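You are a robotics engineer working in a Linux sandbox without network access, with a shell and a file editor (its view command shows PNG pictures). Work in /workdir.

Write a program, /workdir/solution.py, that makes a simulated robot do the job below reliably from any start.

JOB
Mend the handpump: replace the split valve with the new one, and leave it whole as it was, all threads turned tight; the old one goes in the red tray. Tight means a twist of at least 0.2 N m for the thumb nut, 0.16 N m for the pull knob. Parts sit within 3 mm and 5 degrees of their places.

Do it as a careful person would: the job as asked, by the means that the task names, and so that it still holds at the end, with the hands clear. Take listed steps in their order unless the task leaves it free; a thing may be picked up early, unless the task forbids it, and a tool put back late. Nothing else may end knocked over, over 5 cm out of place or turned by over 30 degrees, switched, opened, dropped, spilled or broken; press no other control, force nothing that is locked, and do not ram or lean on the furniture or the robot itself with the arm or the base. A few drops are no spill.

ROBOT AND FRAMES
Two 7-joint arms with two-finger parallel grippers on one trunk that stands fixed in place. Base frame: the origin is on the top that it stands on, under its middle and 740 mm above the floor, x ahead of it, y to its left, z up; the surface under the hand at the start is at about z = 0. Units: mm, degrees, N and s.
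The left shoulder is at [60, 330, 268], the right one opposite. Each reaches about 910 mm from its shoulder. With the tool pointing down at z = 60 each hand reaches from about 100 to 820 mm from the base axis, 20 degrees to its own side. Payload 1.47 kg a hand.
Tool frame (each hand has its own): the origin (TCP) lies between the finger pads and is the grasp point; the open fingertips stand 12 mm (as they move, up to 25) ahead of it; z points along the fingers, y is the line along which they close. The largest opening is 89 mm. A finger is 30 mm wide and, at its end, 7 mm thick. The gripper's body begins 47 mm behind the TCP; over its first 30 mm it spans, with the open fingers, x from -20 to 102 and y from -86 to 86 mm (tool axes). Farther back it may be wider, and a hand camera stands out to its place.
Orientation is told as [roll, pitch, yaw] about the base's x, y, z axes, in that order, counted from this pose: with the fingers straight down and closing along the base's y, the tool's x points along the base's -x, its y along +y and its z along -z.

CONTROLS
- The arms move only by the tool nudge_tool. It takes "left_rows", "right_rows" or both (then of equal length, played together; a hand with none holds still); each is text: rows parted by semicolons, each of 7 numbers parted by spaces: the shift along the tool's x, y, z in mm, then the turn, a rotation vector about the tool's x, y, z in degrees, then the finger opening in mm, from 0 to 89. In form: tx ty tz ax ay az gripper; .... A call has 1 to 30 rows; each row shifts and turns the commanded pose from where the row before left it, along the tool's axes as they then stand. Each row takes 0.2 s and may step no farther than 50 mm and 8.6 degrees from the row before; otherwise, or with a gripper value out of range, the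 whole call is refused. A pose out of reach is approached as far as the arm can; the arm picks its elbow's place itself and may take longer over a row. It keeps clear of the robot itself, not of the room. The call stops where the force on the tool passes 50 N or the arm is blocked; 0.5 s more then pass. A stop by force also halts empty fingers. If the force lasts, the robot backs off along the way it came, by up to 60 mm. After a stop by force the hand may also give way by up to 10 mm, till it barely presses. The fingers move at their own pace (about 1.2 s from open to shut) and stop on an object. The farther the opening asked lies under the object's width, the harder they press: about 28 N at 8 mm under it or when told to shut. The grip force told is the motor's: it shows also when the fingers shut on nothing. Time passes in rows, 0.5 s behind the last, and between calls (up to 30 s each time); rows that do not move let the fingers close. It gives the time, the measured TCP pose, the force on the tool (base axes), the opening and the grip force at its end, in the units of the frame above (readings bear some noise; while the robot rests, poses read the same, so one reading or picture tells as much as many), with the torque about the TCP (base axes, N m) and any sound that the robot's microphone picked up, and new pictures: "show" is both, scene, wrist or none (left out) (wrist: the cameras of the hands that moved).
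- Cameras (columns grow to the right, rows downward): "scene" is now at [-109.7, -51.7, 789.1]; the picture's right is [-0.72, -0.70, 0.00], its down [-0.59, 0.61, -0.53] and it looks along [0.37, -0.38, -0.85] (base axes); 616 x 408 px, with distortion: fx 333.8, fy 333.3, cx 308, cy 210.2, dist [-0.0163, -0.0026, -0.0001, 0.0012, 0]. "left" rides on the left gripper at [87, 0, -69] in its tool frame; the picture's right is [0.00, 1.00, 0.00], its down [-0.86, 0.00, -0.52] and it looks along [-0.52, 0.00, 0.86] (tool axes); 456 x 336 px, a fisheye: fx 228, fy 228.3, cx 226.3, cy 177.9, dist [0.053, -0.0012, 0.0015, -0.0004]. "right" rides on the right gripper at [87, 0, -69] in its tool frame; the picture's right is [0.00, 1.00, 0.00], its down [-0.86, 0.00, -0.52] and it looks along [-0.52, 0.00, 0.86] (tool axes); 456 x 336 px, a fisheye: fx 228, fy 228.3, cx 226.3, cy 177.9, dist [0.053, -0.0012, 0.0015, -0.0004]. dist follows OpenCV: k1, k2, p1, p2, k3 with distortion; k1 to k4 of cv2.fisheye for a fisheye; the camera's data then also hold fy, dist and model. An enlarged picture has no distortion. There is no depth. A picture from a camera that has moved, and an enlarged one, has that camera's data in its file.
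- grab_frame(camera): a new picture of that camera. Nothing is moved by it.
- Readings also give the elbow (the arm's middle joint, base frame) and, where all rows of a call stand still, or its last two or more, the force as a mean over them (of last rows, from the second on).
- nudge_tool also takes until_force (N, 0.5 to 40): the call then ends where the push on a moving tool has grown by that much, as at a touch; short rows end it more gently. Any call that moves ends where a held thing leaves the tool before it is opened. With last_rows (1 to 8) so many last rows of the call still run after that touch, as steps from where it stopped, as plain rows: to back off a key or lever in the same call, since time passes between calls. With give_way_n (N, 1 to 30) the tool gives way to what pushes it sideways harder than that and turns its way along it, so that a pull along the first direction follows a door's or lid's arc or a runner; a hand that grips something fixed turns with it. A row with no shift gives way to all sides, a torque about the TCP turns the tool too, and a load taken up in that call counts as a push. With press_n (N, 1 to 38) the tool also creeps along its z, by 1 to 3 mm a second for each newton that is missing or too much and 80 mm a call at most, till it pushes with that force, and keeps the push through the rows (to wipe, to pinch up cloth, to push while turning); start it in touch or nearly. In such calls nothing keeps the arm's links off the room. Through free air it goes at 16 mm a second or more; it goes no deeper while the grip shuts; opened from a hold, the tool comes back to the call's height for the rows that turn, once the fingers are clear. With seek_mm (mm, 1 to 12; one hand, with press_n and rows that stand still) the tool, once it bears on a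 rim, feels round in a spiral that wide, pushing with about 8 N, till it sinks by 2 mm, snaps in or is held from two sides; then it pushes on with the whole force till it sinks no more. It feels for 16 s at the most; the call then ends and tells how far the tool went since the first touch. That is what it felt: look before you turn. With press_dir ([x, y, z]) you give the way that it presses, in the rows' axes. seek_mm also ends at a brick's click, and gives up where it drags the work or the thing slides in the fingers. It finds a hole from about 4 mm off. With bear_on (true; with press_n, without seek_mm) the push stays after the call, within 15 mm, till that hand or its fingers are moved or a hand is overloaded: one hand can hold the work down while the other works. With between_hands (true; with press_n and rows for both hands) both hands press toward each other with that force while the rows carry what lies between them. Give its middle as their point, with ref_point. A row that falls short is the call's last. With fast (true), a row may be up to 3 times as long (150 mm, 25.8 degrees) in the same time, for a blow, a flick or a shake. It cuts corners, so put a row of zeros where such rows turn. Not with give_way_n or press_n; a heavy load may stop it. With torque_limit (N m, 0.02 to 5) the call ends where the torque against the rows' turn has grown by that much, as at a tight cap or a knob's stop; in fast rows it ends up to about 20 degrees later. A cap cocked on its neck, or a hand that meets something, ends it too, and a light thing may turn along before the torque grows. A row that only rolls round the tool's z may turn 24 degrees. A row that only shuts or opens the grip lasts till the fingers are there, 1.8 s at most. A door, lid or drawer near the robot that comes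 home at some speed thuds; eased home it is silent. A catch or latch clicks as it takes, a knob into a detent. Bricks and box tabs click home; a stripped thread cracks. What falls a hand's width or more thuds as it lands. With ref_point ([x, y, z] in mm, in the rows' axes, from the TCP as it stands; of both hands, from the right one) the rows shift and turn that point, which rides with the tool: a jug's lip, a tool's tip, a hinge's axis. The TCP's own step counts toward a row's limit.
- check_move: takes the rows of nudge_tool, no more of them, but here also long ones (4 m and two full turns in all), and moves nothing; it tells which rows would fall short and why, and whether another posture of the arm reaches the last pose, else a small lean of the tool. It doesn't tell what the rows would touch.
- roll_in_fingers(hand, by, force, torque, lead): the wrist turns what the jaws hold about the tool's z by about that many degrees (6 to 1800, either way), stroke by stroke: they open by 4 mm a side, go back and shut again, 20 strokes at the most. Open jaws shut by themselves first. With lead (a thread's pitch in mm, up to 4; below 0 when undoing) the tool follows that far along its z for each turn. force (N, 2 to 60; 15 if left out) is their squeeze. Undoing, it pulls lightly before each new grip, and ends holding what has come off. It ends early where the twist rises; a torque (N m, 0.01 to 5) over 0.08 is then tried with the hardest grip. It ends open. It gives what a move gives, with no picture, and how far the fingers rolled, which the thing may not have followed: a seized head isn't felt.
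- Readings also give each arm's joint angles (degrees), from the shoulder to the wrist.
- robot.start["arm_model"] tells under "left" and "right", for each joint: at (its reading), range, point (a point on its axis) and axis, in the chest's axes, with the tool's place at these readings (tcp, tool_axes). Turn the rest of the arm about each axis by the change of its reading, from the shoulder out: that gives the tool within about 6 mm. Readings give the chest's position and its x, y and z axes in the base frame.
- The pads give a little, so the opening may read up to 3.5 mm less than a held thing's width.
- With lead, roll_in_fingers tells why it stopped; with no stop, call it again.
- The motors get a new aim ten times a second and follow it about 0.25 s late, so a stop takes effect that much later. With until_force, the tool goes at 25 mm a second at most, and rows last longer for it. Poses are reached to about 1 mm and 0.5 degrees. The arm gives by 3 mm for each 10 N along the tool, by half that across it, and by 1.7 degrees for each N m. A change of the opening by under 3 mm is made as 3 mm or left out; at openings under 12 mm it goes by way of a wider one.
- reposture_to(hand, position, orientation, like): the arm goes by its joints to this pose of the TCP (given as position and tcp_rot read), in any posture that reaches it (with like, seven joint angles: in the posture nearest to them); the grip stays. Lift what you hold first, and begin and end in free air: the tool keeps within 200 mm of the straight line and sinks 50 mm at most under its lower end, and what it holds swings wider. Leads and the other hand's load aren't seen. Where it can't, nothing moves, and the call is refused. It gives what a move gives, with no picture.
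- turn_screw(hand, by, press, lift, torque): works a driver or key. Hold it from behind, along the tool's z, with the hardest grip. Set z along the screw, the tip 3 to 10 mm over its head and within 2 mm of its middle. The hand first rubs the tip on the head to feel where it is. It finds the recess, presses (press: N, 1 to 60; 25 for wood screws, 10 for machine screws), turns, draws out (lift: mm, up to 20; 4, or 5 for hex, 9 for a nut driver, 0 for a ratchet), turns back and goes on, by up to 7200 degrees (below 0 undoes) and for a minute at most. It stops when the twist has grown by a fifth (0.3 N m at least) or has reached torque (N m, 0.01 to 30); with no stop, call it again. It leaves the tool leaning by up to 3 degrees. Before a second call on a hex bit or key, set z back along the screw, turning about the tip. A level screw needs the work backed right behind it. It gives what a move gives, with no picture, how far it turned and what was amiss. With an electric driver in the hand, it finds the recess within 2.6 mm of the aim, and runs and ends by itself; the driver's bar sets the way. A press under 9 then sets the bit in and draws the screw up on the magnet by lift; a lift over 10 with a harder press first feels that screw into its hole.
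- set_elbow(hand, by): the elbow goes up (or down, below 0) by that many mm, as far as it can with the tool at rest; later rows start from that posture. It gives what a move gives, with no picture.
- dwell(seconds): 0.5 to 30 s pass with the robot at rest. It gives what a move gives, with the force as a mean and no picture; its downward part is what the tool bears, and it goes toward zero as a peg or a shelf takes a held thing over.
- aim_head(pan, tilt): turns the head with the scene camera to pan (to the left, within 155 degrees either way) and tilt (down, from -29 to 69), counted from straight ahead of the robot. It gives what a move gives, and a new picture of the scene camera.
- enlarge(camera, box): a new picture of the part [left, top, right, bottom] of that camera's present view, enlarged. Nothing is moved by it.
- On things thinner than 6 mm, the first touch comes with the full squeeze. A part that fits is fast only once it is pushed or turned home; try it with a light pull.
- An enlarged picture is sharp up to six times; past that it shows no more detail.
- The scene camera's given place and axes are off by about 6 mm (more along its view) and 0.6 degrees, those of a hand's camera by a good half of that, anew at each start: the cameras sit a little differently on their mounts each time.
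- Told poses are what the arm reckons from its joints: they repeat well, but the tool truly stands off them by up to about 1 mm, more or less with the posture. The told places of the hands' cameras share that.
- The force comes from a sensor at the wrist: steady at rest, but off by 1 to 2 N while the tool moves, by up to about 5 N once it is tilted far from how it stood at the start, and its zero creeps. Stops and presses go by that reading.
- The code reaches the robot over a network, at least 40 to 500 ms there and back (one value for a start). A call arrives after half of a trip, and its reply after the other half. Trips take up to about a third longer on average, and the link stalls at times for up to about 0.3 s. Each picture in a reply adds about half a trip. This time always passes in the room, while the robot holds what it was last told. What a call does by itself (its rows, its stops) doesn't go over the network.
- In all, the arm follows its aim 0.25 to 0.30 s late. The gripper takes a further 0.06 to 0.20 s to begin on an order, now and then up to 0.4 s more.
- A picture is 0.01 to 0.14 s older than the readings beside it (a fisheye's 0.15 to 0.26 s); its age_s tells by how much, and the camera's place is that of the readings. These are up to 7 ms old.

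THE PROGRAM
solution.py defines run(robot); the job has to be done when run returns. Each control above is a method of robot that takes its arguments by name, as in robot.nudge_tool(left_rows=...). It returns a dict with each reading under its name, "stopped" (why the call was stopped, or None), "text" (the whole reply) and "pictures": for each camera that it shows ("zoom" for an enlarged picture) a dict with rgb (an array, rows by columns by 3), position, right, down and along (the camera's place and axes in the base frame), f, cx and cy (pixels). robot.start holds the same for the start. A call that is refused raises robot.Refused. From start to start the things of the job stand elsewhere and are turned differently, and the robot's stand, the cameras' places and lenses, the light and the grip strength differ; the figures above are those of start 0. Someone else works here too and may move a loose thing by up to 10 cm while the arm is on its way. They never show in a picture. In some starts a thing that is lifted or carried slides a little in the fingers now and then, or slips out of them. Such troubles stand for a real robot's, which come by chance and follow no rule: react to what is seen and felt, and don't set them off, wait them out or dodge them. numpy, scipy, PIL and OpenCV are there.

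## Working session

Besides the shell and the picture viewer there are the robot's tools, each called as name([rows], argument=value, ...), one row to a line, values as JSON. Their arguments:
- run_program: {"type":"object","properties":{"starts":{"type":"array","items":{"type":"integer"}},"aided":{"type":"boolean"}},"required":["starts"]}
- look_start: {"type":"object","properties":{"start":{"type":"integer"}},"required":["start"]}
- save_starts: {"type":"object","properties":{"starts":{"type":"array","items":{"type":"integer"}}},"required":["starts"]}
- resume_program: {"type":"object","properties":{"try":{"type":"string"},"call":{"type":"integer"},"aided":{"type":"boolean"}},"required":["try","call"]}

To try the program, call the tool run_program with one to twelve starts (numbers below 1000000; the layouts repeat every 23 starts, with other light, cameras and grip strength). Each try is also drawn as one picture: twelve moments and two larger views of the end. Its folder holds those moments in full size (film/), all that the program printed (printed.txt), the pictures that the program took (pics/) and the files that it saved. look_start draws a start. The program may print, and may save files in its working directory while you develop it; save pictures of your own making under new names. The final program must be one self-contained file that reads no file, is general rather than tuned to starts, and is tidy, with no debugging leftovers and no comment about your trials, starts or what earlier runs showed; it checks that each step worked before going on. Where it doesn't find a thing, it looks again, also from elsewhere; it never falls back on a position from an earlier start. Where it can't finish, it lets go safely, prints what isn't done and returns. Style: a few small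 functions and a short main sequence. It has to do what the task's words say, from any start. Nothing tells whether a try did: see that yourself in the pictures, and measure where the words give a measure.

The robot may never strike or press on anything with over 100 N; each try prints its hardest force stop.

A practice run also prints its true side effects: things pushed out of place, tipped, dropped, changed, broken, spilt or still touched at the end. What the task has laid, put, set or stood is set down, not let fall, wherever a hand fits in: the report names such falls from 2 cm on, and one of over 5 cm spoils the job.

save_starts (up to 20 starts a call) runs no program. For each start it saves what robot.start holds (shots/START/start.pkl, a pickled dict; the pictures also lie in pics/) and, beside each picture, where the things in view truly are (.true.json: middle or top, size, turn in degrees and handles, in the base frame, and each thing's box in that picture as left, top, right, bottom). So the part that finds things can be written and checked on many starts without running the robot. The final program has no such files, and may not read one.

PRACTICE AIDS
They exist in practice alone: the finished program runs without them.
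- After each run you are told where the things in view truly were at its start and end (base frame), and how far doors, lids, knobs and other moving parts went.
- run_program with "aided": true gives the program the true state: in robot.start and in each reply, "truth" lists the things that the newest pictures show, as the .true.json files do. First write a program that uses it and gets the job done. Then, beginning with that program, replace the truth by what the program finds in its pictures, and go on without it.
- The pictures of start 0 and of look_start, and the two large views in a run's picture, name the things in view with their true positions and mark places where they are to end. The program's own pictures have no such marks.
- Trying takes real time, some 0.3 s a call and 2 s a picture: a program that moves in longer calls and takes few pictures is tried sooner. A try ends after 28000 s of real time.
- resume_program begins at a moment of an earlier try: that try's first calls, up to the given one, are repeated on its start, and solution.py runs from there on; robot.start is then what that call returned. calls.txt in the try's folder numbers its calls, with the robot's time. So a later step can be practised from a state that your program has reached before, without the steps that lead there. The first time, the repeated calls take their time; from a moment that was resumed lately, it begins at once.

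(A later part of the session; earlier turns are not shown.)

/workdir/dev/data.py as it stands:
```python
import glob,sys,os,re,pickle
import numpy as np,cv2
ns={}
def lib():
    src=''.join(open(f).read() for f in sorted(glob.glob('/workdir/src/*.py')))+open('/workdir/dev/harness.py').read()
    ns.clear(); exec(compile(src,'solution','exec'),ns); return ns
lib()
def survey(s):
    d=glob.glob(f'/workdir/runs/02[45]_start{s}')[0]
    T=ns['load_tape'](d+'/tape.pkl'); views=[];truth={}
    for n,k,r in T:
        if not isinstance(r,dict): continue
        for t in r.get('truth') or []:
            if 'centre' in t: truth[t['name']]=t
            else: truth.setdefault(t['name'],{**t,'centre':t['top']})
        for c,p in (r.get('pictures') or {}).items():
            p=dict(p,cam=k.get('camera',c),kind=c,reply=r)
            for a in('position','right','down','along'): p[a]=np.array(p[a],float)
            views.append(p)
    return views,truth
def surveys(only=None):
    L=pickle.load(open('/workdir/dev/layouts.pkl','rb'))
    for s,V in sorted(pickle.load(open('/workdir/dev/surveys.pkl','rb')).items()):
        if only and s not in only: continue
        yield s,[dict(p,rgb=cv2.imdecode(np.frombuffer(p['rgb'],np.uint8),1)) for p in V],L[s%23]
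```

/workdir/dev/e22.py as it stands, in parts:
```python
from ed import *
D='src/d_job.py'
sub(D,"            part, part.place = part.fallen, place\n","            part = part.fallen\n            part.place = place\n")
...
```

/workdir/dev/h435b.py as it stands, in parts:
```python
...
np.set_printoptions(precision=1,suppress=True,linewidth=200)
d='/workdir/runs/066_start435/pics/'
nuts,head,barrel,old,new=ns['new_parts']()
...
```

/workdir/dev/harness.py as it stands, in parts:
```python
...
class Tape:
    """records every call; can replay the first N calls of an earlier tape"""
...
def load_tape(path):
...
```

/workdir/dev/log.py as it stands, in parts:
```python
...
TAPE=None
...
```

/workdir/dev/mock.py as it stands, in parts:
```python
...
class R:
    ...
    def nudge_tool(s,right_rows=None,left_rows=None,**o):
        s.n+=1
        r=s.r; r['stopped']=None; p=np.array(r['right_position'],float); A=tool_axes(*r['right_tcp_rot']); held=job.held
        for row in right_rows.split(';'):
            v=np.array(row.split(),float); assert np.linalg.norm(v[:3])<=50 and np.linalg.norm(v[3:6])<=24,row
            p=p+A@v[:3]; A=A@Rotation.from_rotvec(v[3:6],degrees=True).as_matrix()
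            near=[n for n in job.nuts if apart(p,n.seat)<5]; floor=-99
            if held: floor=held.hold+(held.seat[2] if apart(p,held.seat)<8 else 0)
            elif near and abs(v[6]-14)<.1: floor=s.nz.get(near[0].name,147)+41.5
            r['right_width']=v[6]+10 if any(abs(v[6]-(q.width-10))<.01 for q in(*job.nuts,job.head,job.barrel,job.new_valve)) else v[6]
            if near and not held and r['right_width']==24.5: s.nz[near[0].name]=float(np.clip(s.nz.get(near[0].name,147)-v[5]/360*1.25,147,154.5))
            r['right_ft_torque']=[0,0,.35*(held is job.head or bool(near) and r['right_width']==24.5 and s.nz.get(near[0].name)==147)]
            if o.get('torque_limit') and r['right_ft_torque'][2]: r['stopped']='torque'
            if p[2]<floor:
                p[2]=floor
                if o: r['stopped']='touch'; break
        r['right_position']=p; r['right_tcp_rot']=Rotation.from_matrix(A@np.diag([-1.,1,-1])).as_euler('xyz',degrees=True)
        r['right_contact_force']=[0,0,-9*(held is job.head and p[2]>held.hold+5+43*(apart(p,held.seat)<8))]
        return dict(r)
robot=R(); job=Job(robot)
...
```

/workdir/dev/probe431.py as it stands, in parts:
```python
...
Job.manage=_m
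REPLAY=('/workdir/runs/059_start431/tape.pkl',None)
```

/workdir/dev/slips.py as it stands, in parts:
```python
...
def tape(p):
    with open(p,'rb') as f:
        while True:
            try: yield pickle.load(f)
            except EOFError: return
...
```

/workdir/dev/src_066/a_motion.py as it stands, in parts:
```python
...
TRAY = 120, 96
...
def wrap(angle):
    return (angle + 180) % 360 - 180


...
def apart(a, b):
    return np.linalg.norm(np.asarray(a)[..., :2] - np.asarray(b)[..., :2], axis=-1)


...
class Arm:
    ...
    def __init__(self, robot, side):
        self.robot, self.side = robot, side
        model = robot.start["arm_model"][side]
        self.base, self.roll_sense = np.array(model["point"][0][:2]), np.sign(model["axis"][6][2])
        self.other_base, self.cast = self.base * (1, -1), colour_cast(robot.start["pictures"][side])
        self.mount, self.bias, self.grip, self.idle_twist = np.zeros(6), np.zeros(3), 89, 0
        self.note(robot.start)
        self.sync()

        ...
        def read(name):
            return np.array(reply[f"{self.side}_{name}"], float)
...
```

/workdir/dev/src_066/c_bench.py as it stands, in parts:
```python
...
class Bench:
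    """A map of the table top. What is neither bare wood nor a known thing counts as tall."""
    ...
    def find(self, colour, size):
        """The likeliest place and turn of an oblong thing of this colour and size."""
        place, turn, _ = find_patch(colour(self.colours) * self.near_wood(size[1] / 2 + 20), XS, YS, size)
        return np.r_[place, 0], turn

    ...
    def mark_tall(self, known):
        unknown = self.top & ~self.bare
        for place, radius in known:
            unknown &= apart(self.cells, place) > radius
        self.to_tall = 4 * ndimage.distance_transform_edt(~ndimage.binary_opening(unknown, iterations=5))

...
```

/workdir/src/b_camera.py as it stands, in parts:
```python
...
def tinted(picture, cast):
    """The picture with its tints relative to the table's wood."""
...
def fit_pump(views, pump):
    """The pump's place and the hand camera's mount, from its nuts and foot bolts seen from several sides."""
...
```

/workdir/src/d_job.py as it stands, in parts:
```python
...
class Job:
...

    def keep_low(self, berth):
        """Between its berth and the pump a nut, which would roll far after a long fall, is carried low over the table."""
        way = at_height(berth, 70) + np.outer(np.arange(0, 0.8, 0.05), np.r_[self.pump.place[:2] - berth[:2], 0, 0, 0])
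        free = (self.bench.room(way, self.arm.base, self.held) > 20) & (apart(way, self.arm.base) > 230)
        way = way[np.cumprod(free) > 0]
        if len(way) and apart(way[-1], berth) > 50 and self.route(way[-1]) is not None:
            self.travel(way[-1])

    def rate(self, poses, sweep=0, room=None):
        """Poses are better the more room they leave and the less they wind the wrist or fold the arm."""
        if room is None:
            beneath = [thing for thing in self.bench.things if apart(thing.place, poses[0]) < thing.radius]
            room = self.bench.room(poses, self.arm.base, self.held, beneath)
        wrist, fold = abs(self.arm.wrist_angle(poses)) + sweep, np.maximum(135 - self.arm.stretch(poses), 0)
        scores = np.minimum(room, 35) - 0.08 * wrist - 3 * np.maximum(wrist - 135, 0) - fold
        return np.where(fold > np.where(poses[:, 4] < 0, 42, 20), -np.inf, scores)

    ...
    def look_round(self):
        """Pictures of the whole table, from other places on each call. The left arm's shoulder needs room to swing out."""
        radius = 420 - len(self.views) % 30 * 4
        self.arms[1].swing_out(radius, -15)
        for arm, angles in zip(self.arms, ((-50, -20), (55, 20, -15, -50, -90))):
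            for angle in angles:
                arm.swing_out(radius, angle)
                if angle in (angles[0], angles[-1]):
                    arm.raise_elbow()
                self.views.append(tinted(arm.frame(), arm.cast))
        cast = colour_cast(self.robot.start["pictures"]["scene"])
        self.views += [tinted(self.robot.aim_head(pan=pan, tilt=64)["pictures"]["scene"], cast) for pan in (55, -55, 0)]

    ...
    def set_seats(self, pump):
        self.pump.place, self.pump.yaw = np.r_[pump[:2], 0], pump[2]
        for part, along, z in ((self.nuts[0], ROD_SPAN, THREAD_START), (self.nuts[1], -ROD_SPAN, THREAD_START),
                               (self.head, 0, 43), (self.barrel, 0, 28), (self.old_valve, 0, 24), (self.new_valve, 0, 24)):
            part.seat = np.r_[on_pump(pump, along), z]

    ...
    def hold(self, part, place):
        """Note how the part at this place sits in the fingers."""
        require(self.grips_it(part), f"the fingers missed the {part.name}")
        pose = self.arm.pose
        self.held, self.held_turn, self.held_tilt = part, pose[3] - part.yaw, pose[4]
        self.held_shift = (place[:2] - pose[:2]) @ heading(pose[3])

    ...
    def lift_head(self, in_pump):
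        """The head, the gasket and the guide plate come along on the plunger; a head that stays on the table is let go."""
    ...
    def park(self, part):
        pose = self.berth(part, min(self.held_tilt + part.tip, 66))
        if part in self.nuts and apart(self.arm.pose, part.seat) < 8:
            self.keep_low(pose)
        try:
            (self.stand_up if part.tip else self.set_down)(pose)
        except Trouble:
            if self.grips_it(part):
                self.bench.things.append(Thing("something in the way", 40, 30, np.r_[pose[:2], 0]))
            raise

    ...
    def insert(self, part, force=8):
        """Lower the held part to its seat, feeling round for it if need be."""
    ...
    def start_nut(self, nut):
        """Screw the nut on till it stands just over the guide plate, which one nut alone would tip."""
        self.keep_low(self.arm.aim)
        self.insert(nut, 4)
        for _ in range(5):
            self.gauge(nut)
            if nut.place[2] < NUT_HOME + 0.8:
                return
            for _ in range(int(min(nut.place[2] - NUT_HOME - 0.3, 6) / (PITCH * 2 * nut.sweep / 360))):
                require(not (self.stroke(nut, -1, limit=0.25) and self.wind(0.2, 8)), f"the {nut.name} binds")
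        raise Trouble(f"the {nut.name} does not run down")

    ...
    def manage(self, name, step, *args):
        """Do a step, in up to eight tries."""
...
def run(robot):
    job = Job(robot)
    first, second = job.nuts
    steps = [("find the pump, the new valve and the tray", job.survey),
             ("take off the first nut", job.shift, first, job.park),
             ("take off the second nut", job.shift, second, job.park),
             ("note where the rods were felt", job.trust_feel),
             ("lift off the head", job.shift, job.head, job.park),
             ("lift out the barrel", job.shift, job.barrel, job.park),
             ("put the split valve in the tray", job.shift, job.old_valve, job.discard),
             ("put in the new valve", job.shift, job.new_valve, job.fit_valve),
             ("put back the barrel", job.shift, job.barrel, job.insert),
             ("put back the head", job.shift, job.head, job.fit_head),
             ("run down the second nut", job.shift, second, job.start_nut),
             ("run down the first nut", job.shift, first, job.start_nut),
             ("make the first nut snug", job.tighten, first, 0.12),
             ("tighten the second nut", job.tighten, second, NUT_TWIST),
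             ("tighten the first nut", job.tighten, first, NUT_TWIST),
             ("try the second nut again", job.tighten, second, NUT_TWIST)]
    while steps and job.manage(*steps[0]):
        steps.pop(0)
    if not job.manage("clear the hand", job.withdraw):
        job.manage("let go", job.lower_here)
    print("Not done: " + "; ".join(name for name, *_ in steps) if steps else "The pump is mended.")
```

```bash
cd /workdir; python3 - <<'E'
import re
f='src/d_job.py'; s=open(f).read()
a=s.index('    def keep_low'); b=s.index('    def rate(')
s=s[:a]+s[b:]
s=s.replace('''        if part in self.nuts and apart(self.arm.pose, part.seat) < 8:
            self.keep_low(pose)
''','').replace('''        self.keep_low(self.arm.aim)
''','')
open(f,'w').write(s)
E
diff -r dev/src_066 src; (cd dev; python3 mock.py | tail -2)
cat > dev/probe435.py <<'E'
def run(robot):
    global TAPE,LOG
    import json,glob
    LOG=open('log.txt','w'); TAPE=Tape(robot); d='/workdir/runs/066_start435/pics/'
    def load(n):
        j=json.load(open(d+n+'.json')); j['rgb']=cv2.imread(d+n+'.png')[...,::-1].copy()
        for a in('position','right','down','along'): j[a]=np.array(j[a],float)
        return j
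    st=dict(robot.start); st['arm_model']=load_tape('/workdir/runs/059_start431/tape.pkl')[0][2]['arm_model']
    st['pictures']={c:load('000_'+c) for c in('left','right','scene')}; TAPE.start=st
    job=Job(TAPE); job.helper,job.worker=job.arms; arm=job.arm=job.worker
    names='006_left 009_left 013_right 015_right 018_right 020_right 024_right 025_scene 026_scene 027_scene'.split()
    job.views=[tinted(load(n),0) for n in names]; b=job.bench=Bench(job.views)
    job.pump.place,job.pump.yaw=b.find(greenness,(165,88)); job.tray.place,job.tray.yaw=b.find(redness,TRAY)
    b.things=[job.pump,job.tray]
    b.mark_tall(zip((job.pump.place,job.tray.place,np.array([4,-168.]),(0,0),*(a.base for a in job.arms)),(110,90,45,100,100,100)))
    pump,arm.mount=fit_pump([tinted(load(n+'_zoom'),0) for n in('040','046','052')],np.r_[job.pump.place[:2],job.pump.yaw])
    pump[2]=-90+(wrap(pump[2])+180)%180-90; print(pump); job.set_seats(pump)
    for p,pl in ((job.nuts[0],(408,-44,0)),(job.nuts[1],(324,-92,0)),(job.barrel,job.barrel.seat),(job.old_valve,(194,-170,0)),(job.new_valve,job.new_valve.seat),(job.head,(388,-198,0))):
        p.place=np.array(pl,float); p.yaw=pump[2]; b.things.append(p)
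    job.kept_free.place=job.head.place.copy(); b.things.append(job.kept_free)
    job.head.grips,job.head.tilt=[-90,90],0
    arm.grip=29.5; job.hold(job.head,job.head.place)
    print('RESULT',job.manage('lift',lambda:(job.held and job.lift_head(False)) or 0) and job.manage('put back the head',job.shift,job.head,job.fit_head))
E
./mk2.sh dev/log.py dev/probe435.py
```

```text
diff -r dev/src_066/b_camera.py src/b_camera.py
142,143c142,145
<     for place in taken:
<         total[apart(plane(xs, ys, 0), place) < 20] = 0
---
>     for point in taken:
>         sight = point - view["position"]
>         in_line = view["position"] + sight * (rings[0][1] - view["position"][2]) / sight[2]
>         total[apart(plane(xs, ys, 0), in_line) < 20] = 0
diff -r dev/src_066/d_job.py src/d_job.py
190c190,191
<         tried = [thing.place for thing in self.other_parts(part)] + [on_pump(pump, *bolt) for bolt in FOOT_BOLTS]
---
>         tried = [thing.place + (0, 0, z) for thing in self.other_parts(part) for z in (0, thing.height, thing.rings[0][1])]
>         tried += [np.r_[on_pump(pump, *bolt), 14] for bolt in FOOT_BOLTS]
198c199
<                     tried.append(place)
---
>                     tried.append(np.r_[place, part.rings[0][1]])
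318,321c319,326
<         """The head, the gasket and the guide plate come along on the plunger."""
<         empty = self.arm.bears()
<         self.arm.level(CRUISE if in_pump else 185, 5)
<         require(self.arm.bears() - empty > 4.5, "the head does not hang on the plunger")
---
>         """The head, the gasket and the guide plate come along on the plunger; a head that stays on the table is let go."""
>         arm, taken, empty = self.arm, self.arm.aim.copy(), self.arm.bears()
>         arm.level(CRUISE if in_pump else 185, 5)
>         hangs = arm.bears() - empty > 4.5
>         if not hangs and not in_pump:
>             arm.feel(taken, 4)
>             self.let_go(0)
>         require(hangs, "the head does not hang from the fingers")
332c337,338
<         self.travel(pose + 15 * UP)
---
>         """Lower the held part till it rests; the long knob may have slid a good way in the fingers."""
>         self.travel(pose + (35 if self.held is self.head else 15) * UP)
The pump is mended.
485 {'first thumb nut': 147.0, 'second thumb nut': 147.0}
```

resume_program(try="066_start435", call=453)

```text
start 435: the program ran to its end; ended at 1036 s after 68 calls; force stops 0; side effects: none; picture: runs/068_start435/film.png
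truly, at the start (base frame, mm): new valve middle [4.0, -168.0, 10.0], turned -68.0 degrees; pump barrel middle [180.0, 30.0, 62.0], turned -90.0 degrees; spout head middle [158.0, 30.0, 111.0], turned -90.0 degrees; red gasket middle [180.0, 30.0, 136.0], turned -90.0 degrees; guide plate middle [180.0, 30.0, 151.0], turned -90.0 degrees; thumb nut middle [180.0, 82.0, 155.0], turned -90.0 degrees; thumb nut middle [180.0, -22.0, 155.0], turned -90.0 degrees; pull knob middle [180.0, 30.0, 197.0], turned -90.0 degrees; red tray top [194.0, -170.0, 4.0], turned -38.0 degrees; leaflet middle [456.0, 271.0, 133.0], turned -76.0 degrees; red tray middle [194.0, -170.0, 12.0], turned -38.0 degrees
truly, at the end (base frame, mm): new valve middle [180.0, 31.0, 34.0], turned -89.0 degrees; pump barrel middle [180.0, 31.0, 62.0], turned -90.0 degrees; pump plunger middle [180.0, 30.0, 115.0], turned -91.0 degrees; spout head middle [158.0, 30.0, 111.0], turned -90.0 degrees; red gasket middle [180.0, 30.0, 136.0], turned -90.0 degrees; guide plate middle [180.0, 30.0, 151.0], turned -91.0 degrees; thumb nut middle [408.0, -44.0, 8.0], turned -127.0 degrees; thumb nut middle [324.0, -92.0, 8.0], turned -160.0 degrees; pull knob middle [180.0, 30.0, 197.0], turned -91.0 degrees; split valve middle [194.0, -170.0, 14.0], turned -87.0 degrees; red tray top [194.0, -170.0, 4.0], turned -38.0 degrees; red tray middle [194.0, -170.0, 12.0], turned -38.0 degrees; end wall middle [128.0, 651.0, 53.0], turned -90.0 degrees; feeder tub middle [6.0, 620.0, 47.0], turned 0.0 degrees; yellow front wall middle [192.0, 697.0, 53.0], turned -180.0 degrees; leaflet middle [456.0, 271.0, 133.0], turned -76.0 degrees
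[180.62672437  30.1566488  -89.8727229 ]
lift: the head has slipped out
RESULT True
```

```bash
cd /workdir; cp dev/solution_066.py solution.py; d=$(ls -d runs/*_start435 | tail -1); cut -c1-170 $d/log.txt | head -50
```

```text
 928.5 #1   bears -0.95
 932.0 #3   bears -2.8
 943.6 #10   feel 165.5 4 True 198.9 F [-0.4  0.1  1.5]
 943.6 #10 let go head [ 389.2 -197.8  198.9 -179.8    0. ] dz 33.9 w 25.3 F [-0.4  0.1  1.5] phi -22 J [-20.  -8. 142.]
 958.9 #19  travel [ 389.2 -197.8  235.   201.9    0. ] J [ 32. -23.  -9. 138.  -4.  65.   4.]
 958.9 #21    rings 3 12 [ 390.6 -198.3] [ 1.41 -0.54] 0.43
 958.9 #21 locate head [ 390.6 -198.3    0. ]
 966.0 #26  travel [ 390.6 -198.3  195.  -179.9    0. ] J [ 28. -20.  -6. 143.  -2.  57.  24.]
 973.0 #30   bears -1.15
 976.5 #32   bears 7.8
 976.5 #32 took head [ 390.7 -198.6  185.4 -179.7    0. ] w 39.1 shift -0.21 F [-0.5  0.3 -7.8]
 982.7 #35  travel [ 180.6   30.2  345.  -179.7    0. ] J [ 44. -21.  22. 117.   8.  83.  64.]
 985.1 #37   bears 7.5
 989.2 #43   bears 7.8
 997.6 #49   feel 310.0 3 False 309.3 F [-0.8  0.3 -7.7]
 999.0 #50   bears 7.6
1005.1 #51   feel 275.0 3 False 273.6 F [-0.7  0.6 -7.7]
1006.5 #52   bears 7.6
1006.5 #52  thread_head True [-1.63 -0.06]
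1012.2 #54   feel 249.5 4 True 255.0 F [-0.8  0.5 -5.7]
1030.7 #65  wind (0.24, 60) True 0.39 171.4 F [-0.2 -0.2  0.9]
1031.8 #66 let go head [180.5  30.4 208.1 178.6   0. ] dz 0.1 w 39.6 F [-0.6  1.2  0.6] phi -73 J [-18.  27. 136.]
```

```bash
cd /workdir; cat > /tmp/t.py <<'E'
import sys; sys.path.insert(0,'/workdir/dev')
from data import *
T=ns['load_tape']('/workdir/runs/068_start435/tape.pkl')
for i,(n,k,r) in enumerate(T[:33]):
    if n in('start','nudge_tool') and (i<13 or i>25): print(i,n,r['t'],r['right_position'],r['right_width'],r['right_finger_force'],r.get('right_mean force') or r['right_contact_force'],r['right_ft_torque'],(r.get('stopped') or '')[:90])
E
python3 /tmp/t.py; grep -h "took head\|let go head" runs/05[3-69]_*/log.txt | awk '{print}' | cut -c1-110 | head -30
```

```text
0 start 925.6 [387.3, -197.7, 165.5] 39.6 23.4 [-0.7, 0.39, 0.64] [-0.04, -0.1, -0.01] 
1 nudge_tool 928.5 [387.3, -197.7, 165.5] 39.6 23.2 [-0.52, 0.27, 0.95] [-0.02, -0.08, -0.02] 
2 nudge_tool 930.5 [388.2, -198.0, 187.3] 38.9 23.0 [-0.9, 0.0, 0.4] [-0.02, -0.16, -0.01] 
3 nudge_tool 932.0 [388.3, -197.6, 187.7] 38.9 27.4 [-0.3, 0.02, 2.85] [-0.02, -0.12, -0.02] 
4 nudge_tool 933.7 [387.8, -197.8, 189.7] 37.3 23.1 [-0.6, 0.4, 0.6] [-0.08, -0.13, -0.02] stopped in row 5 (right hand): the force on the tool changed by as much as was asked; the 
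5 nudge_tool 935.3 [388.4, -197.8, 192.8] 34.7 22.1 [-0.4, 0.3, 0.8] [-0.07, -0.11, -0.03] stopped in row 4 (right hand): the force on the tool changed by as much as was asked; the 
6 nudge_tool 937.0 [388.1, -197.8, 195.1] 32.9 11.5 [-0.7, 0.1, 0.4] [-0.03, -0.13, -0.02] stopped in row 5 (right hand): the force on the tool changed by as much as was asked; the 
7 nudge_tool 938.7 [387.9, -197.5, 198.0] 31.5 0.1 [-0.6, 0.2, 0.4] [-0.03, -0.09, -0.01] stopped in row 5 (right hand): the force on the tool changed by as much as was asked; the 
8 nudge_tool 940.4 [388.5, -197.4, 195.4] 32.4 17.9 [-0.4, 0.3, 1.1] [-0.07, -0.09, -0.02] stopped in row 5 (right hand): the force on the tool changed by as much as was asked; the 
9 nudge_tool 942.0 [389.4, -197.6, 198.9] 25.3 0.7 [-0.6, -0.2, 5.0] [-0.05, -0.08, -0.03] stopped in row 4 (right hand): the force on the tool changed by as much as was asked; the 
10 nudge_tool 943.6 [389.2, -197.8, 198.9] 25.3 0.2 [-0.4, 0.1, 1.5] [-0.05, -0.08, -0.02] stopped in row 5 (right hand): the force on the tool changed by as much as was asked; the 
11 nudge_tool 945.3 [387.9, -198.1, 198.9] 35.2 0.1 [-0.5, 0.1, 0.3] [0.0, -0.08, -0.01] 
12 nudge_tool 947.5 [388.3, -198.4, 248.8] 35.2 0.0 [-0.9, 0.3, 0.5] [-0.04, -0.14, -0.03] 
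26 nudge_tool 966.0 [390.6, -198.6, 195.1] 62.1 0.0 [-0.6, 0.3, 0.4] [-0.04, -0.09, -0.03] 
27 nudge_tool 966.9 [390.6, -198.6, 195.3] 62.1 0.0 [-0.6, 0.29, 0.43] [-0.03, -0.09, -0.03] 
28 nudge_tool 969.8 [390.3, -198.6, 164.9] 62.1 0.0 [-0.6, 0.3, 0.7] [-0.03, -0.09, -0.03] 
29 nudge_tool 971.6 [390.4, -198.6, 165.2] 39.1 24.3 [-0.66, 0.27, 0.86] [-0.04, -0.1, -0.03] 
30 nudge_tool 973.0 [390.4, -198.6, 165.2] 39.1 24.3 [-0.64, 0.18, 1.15] [-0.05, -0.11, -0.03] 
31 nudge_tool 975.0 [390.3, -198.3, 185.4] 39.1 24.3 [-0.4, 0.6, -7.9] [-0.07, -0.08, -0.03] 
32 nudge_tool 976.5 [390.7, -198.6, 185.4] 39.1 24.1 [-0.52, 0.32, -7.82] [-0.04, -0.12, -0.02] 
 574.9 #250 took head [  63.6 -106.3  350.5  -45.3    0. ] w 39.2 shift -0.33 F [ 0.2 -0.1 -8.4]
 593.4 #257 let go head [ 252.  -164.1  166.6  -44.9    0. ] dz 1.6 w 39.6 F [ 0.3  0.  -8.2] phi 94 J [-44. -
 904.2 #416 took head [ 251.2 -162.   184.9  135.1    0. ] w 39.2 shift 0.24 F [ 0.1  0.2 -8.6]
 966.5 #451 let go head [  64.3 -106.   207.6  134.2    0. ] dz -0.4 w 39.2 F [0.  0.  2.5] phi -135 J [-55.  
 501.0 #256 took head [  63.2 -106.3  350.4  -45.     0. ] w 39.1 shift 0.05 F [-0.3  0.2 -7.8]
 520.4 #264 let go head [455.3  29.1 165.5 -45.    0. ] dz 0.5 w 39.1 F [-0.3  0.2 -7.2] phi 93 J [ 19. -38. 1
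 784.9 #426 took head [455.   29.6 184.4 134.6   0. ] w 39.1 shift 0.15 F [ 0.1  0.  -7.8]
 843.5 #471 let go head [  64.2 -106.   207.7  134.     0. ] dz -0.3 w 39.1 F [ 0.1 -0.1  3.3] phi -135 J [-53
1011.8 #438 took head [  64.  -176.6  350.1  135.     0. ] w 39.2 shift 0.05 F [-0.5  0.1 -8.8]
1033.7 #446 let go head [ 359.4 -127.7  166.3  135.     0. ] dz 1.3 w 39.2 F [-0.7  0.  -8.3] phi -79 J [-17. 
1411.5 #631 took head [ 357.6 -125.3  184.8  134.7    0. ] w 39.2 shift -0.02 F [-0.6  0.3 -9.1]
1491.9 #680 let go head [  63.6 -175.8  208.2  134.4    0. ] dz 0.2 w 39.2 F [-0.7  0.2 -0.8] phi -134 J [-75.
 893.7 #423 took head [  64.1 -177.   350.9  134.7    0. ] w 39.1 shift 0.28 F [-0.3  0.3 -8.3]
 912.8 #430 let go head [ 359.7 -127.   166.2  135.1    0. ] dz 1.2 w 39.6 F [-0.6  0.1 -8.2] phi -79 J [-16. 
1257.0 #620 took head [ 360.7 -125.7  184.7  135.3    0. ] w 39.1 shift -0.43 F [-0.5  0.2 -8.8]
1323.2 #665 let go head [  63.2 -176.4  207.1  134.7    0. ] dz -0.9 w 39.1 F [-0.6  0.2 -0.5] phi -134 J [-77
 899.1 #419 took head [  63.3 -176.7  350.6  -45.2    0. ] w 39.2 shift 0.09 F [-0.1  0.3 -8.6]
 918.5 #426 let go head [ 359.7 -127.4  166.8  -44.6    0. ] dz 1.8 w 39.2 F [-0.1  0.3 -8.4] phi 101 J [-16. 
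1257.6 #607 took head [ 358.9 -124.8  185.1  135.1    0. ] w 39.2 shift 0.22 F [ 0.2  0.4 -8.5]
1328.8 #656 let go head [  63.8 -175.5  208.7  134.7    0. ] dz 0.7 w 39.6 F [-0.8 -0.3  2.3] phi -134 J [-75.
 955.0 #441 took head [  63.1 -176.7  350.   134.6    0. ] w 39.6 shift -0.11 F [-0.8 -0.5 -8.2]
 974.1 #448 let go head [ 360.  -127.6  167.6  134.6    0. ] dz 2.6 w 39.6 F [-1.  -0.6 -8.1] phi -79 J [-17. 
1492.2 #720 took head [ 358.9 -125.2  185.   135.     0. ] w 39.2 shift -0.59 F [-1.1 -0.3 -8.1]
1560.7 #761 let go head [  63.  -176.2  208.9  132.9    0. ] dz 0.9 w 39.2 F [-1.3 -0.5 -2. ] phi -136 J [-76.
1011.8 #438 took head [  64.  -176.6  350.1  135.     0. ] w 39.2 shift 0.05 F [-0.5  0.1 -8.8]
1033.7 #446 let go head [ 359.4 -127.7  166.3  135.     0. ] dz 1.3 w 39.2 F [-0.7  0.  -8.3] phi -79 J [-17. 
1411.5 #631 took head [ 357.6 -125.3  184.8  134.7    0. ] w 39.2 shift -0.02 F [-0.6  0.3 -9.1]
1491.9 #680 let go head [  63.6 -175.8  208.2  134.4    0. ] dz 0.2 w 39.2 F [-0.7  0.2 -0.8] phi -134 J [-75.
1011.8 #438 took head [  64.  -176.6  350.1  135.     0. ] w 39.2 shift 0.05 F [-0.5  0.1 -8.8]
1033.7 #446 let go head [ 359.4 -127.7  166.3  135.     0. ] dz 1.3 w 39.2 F [-0.7  0.  -8.3] phi -79 J [-17. 
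```

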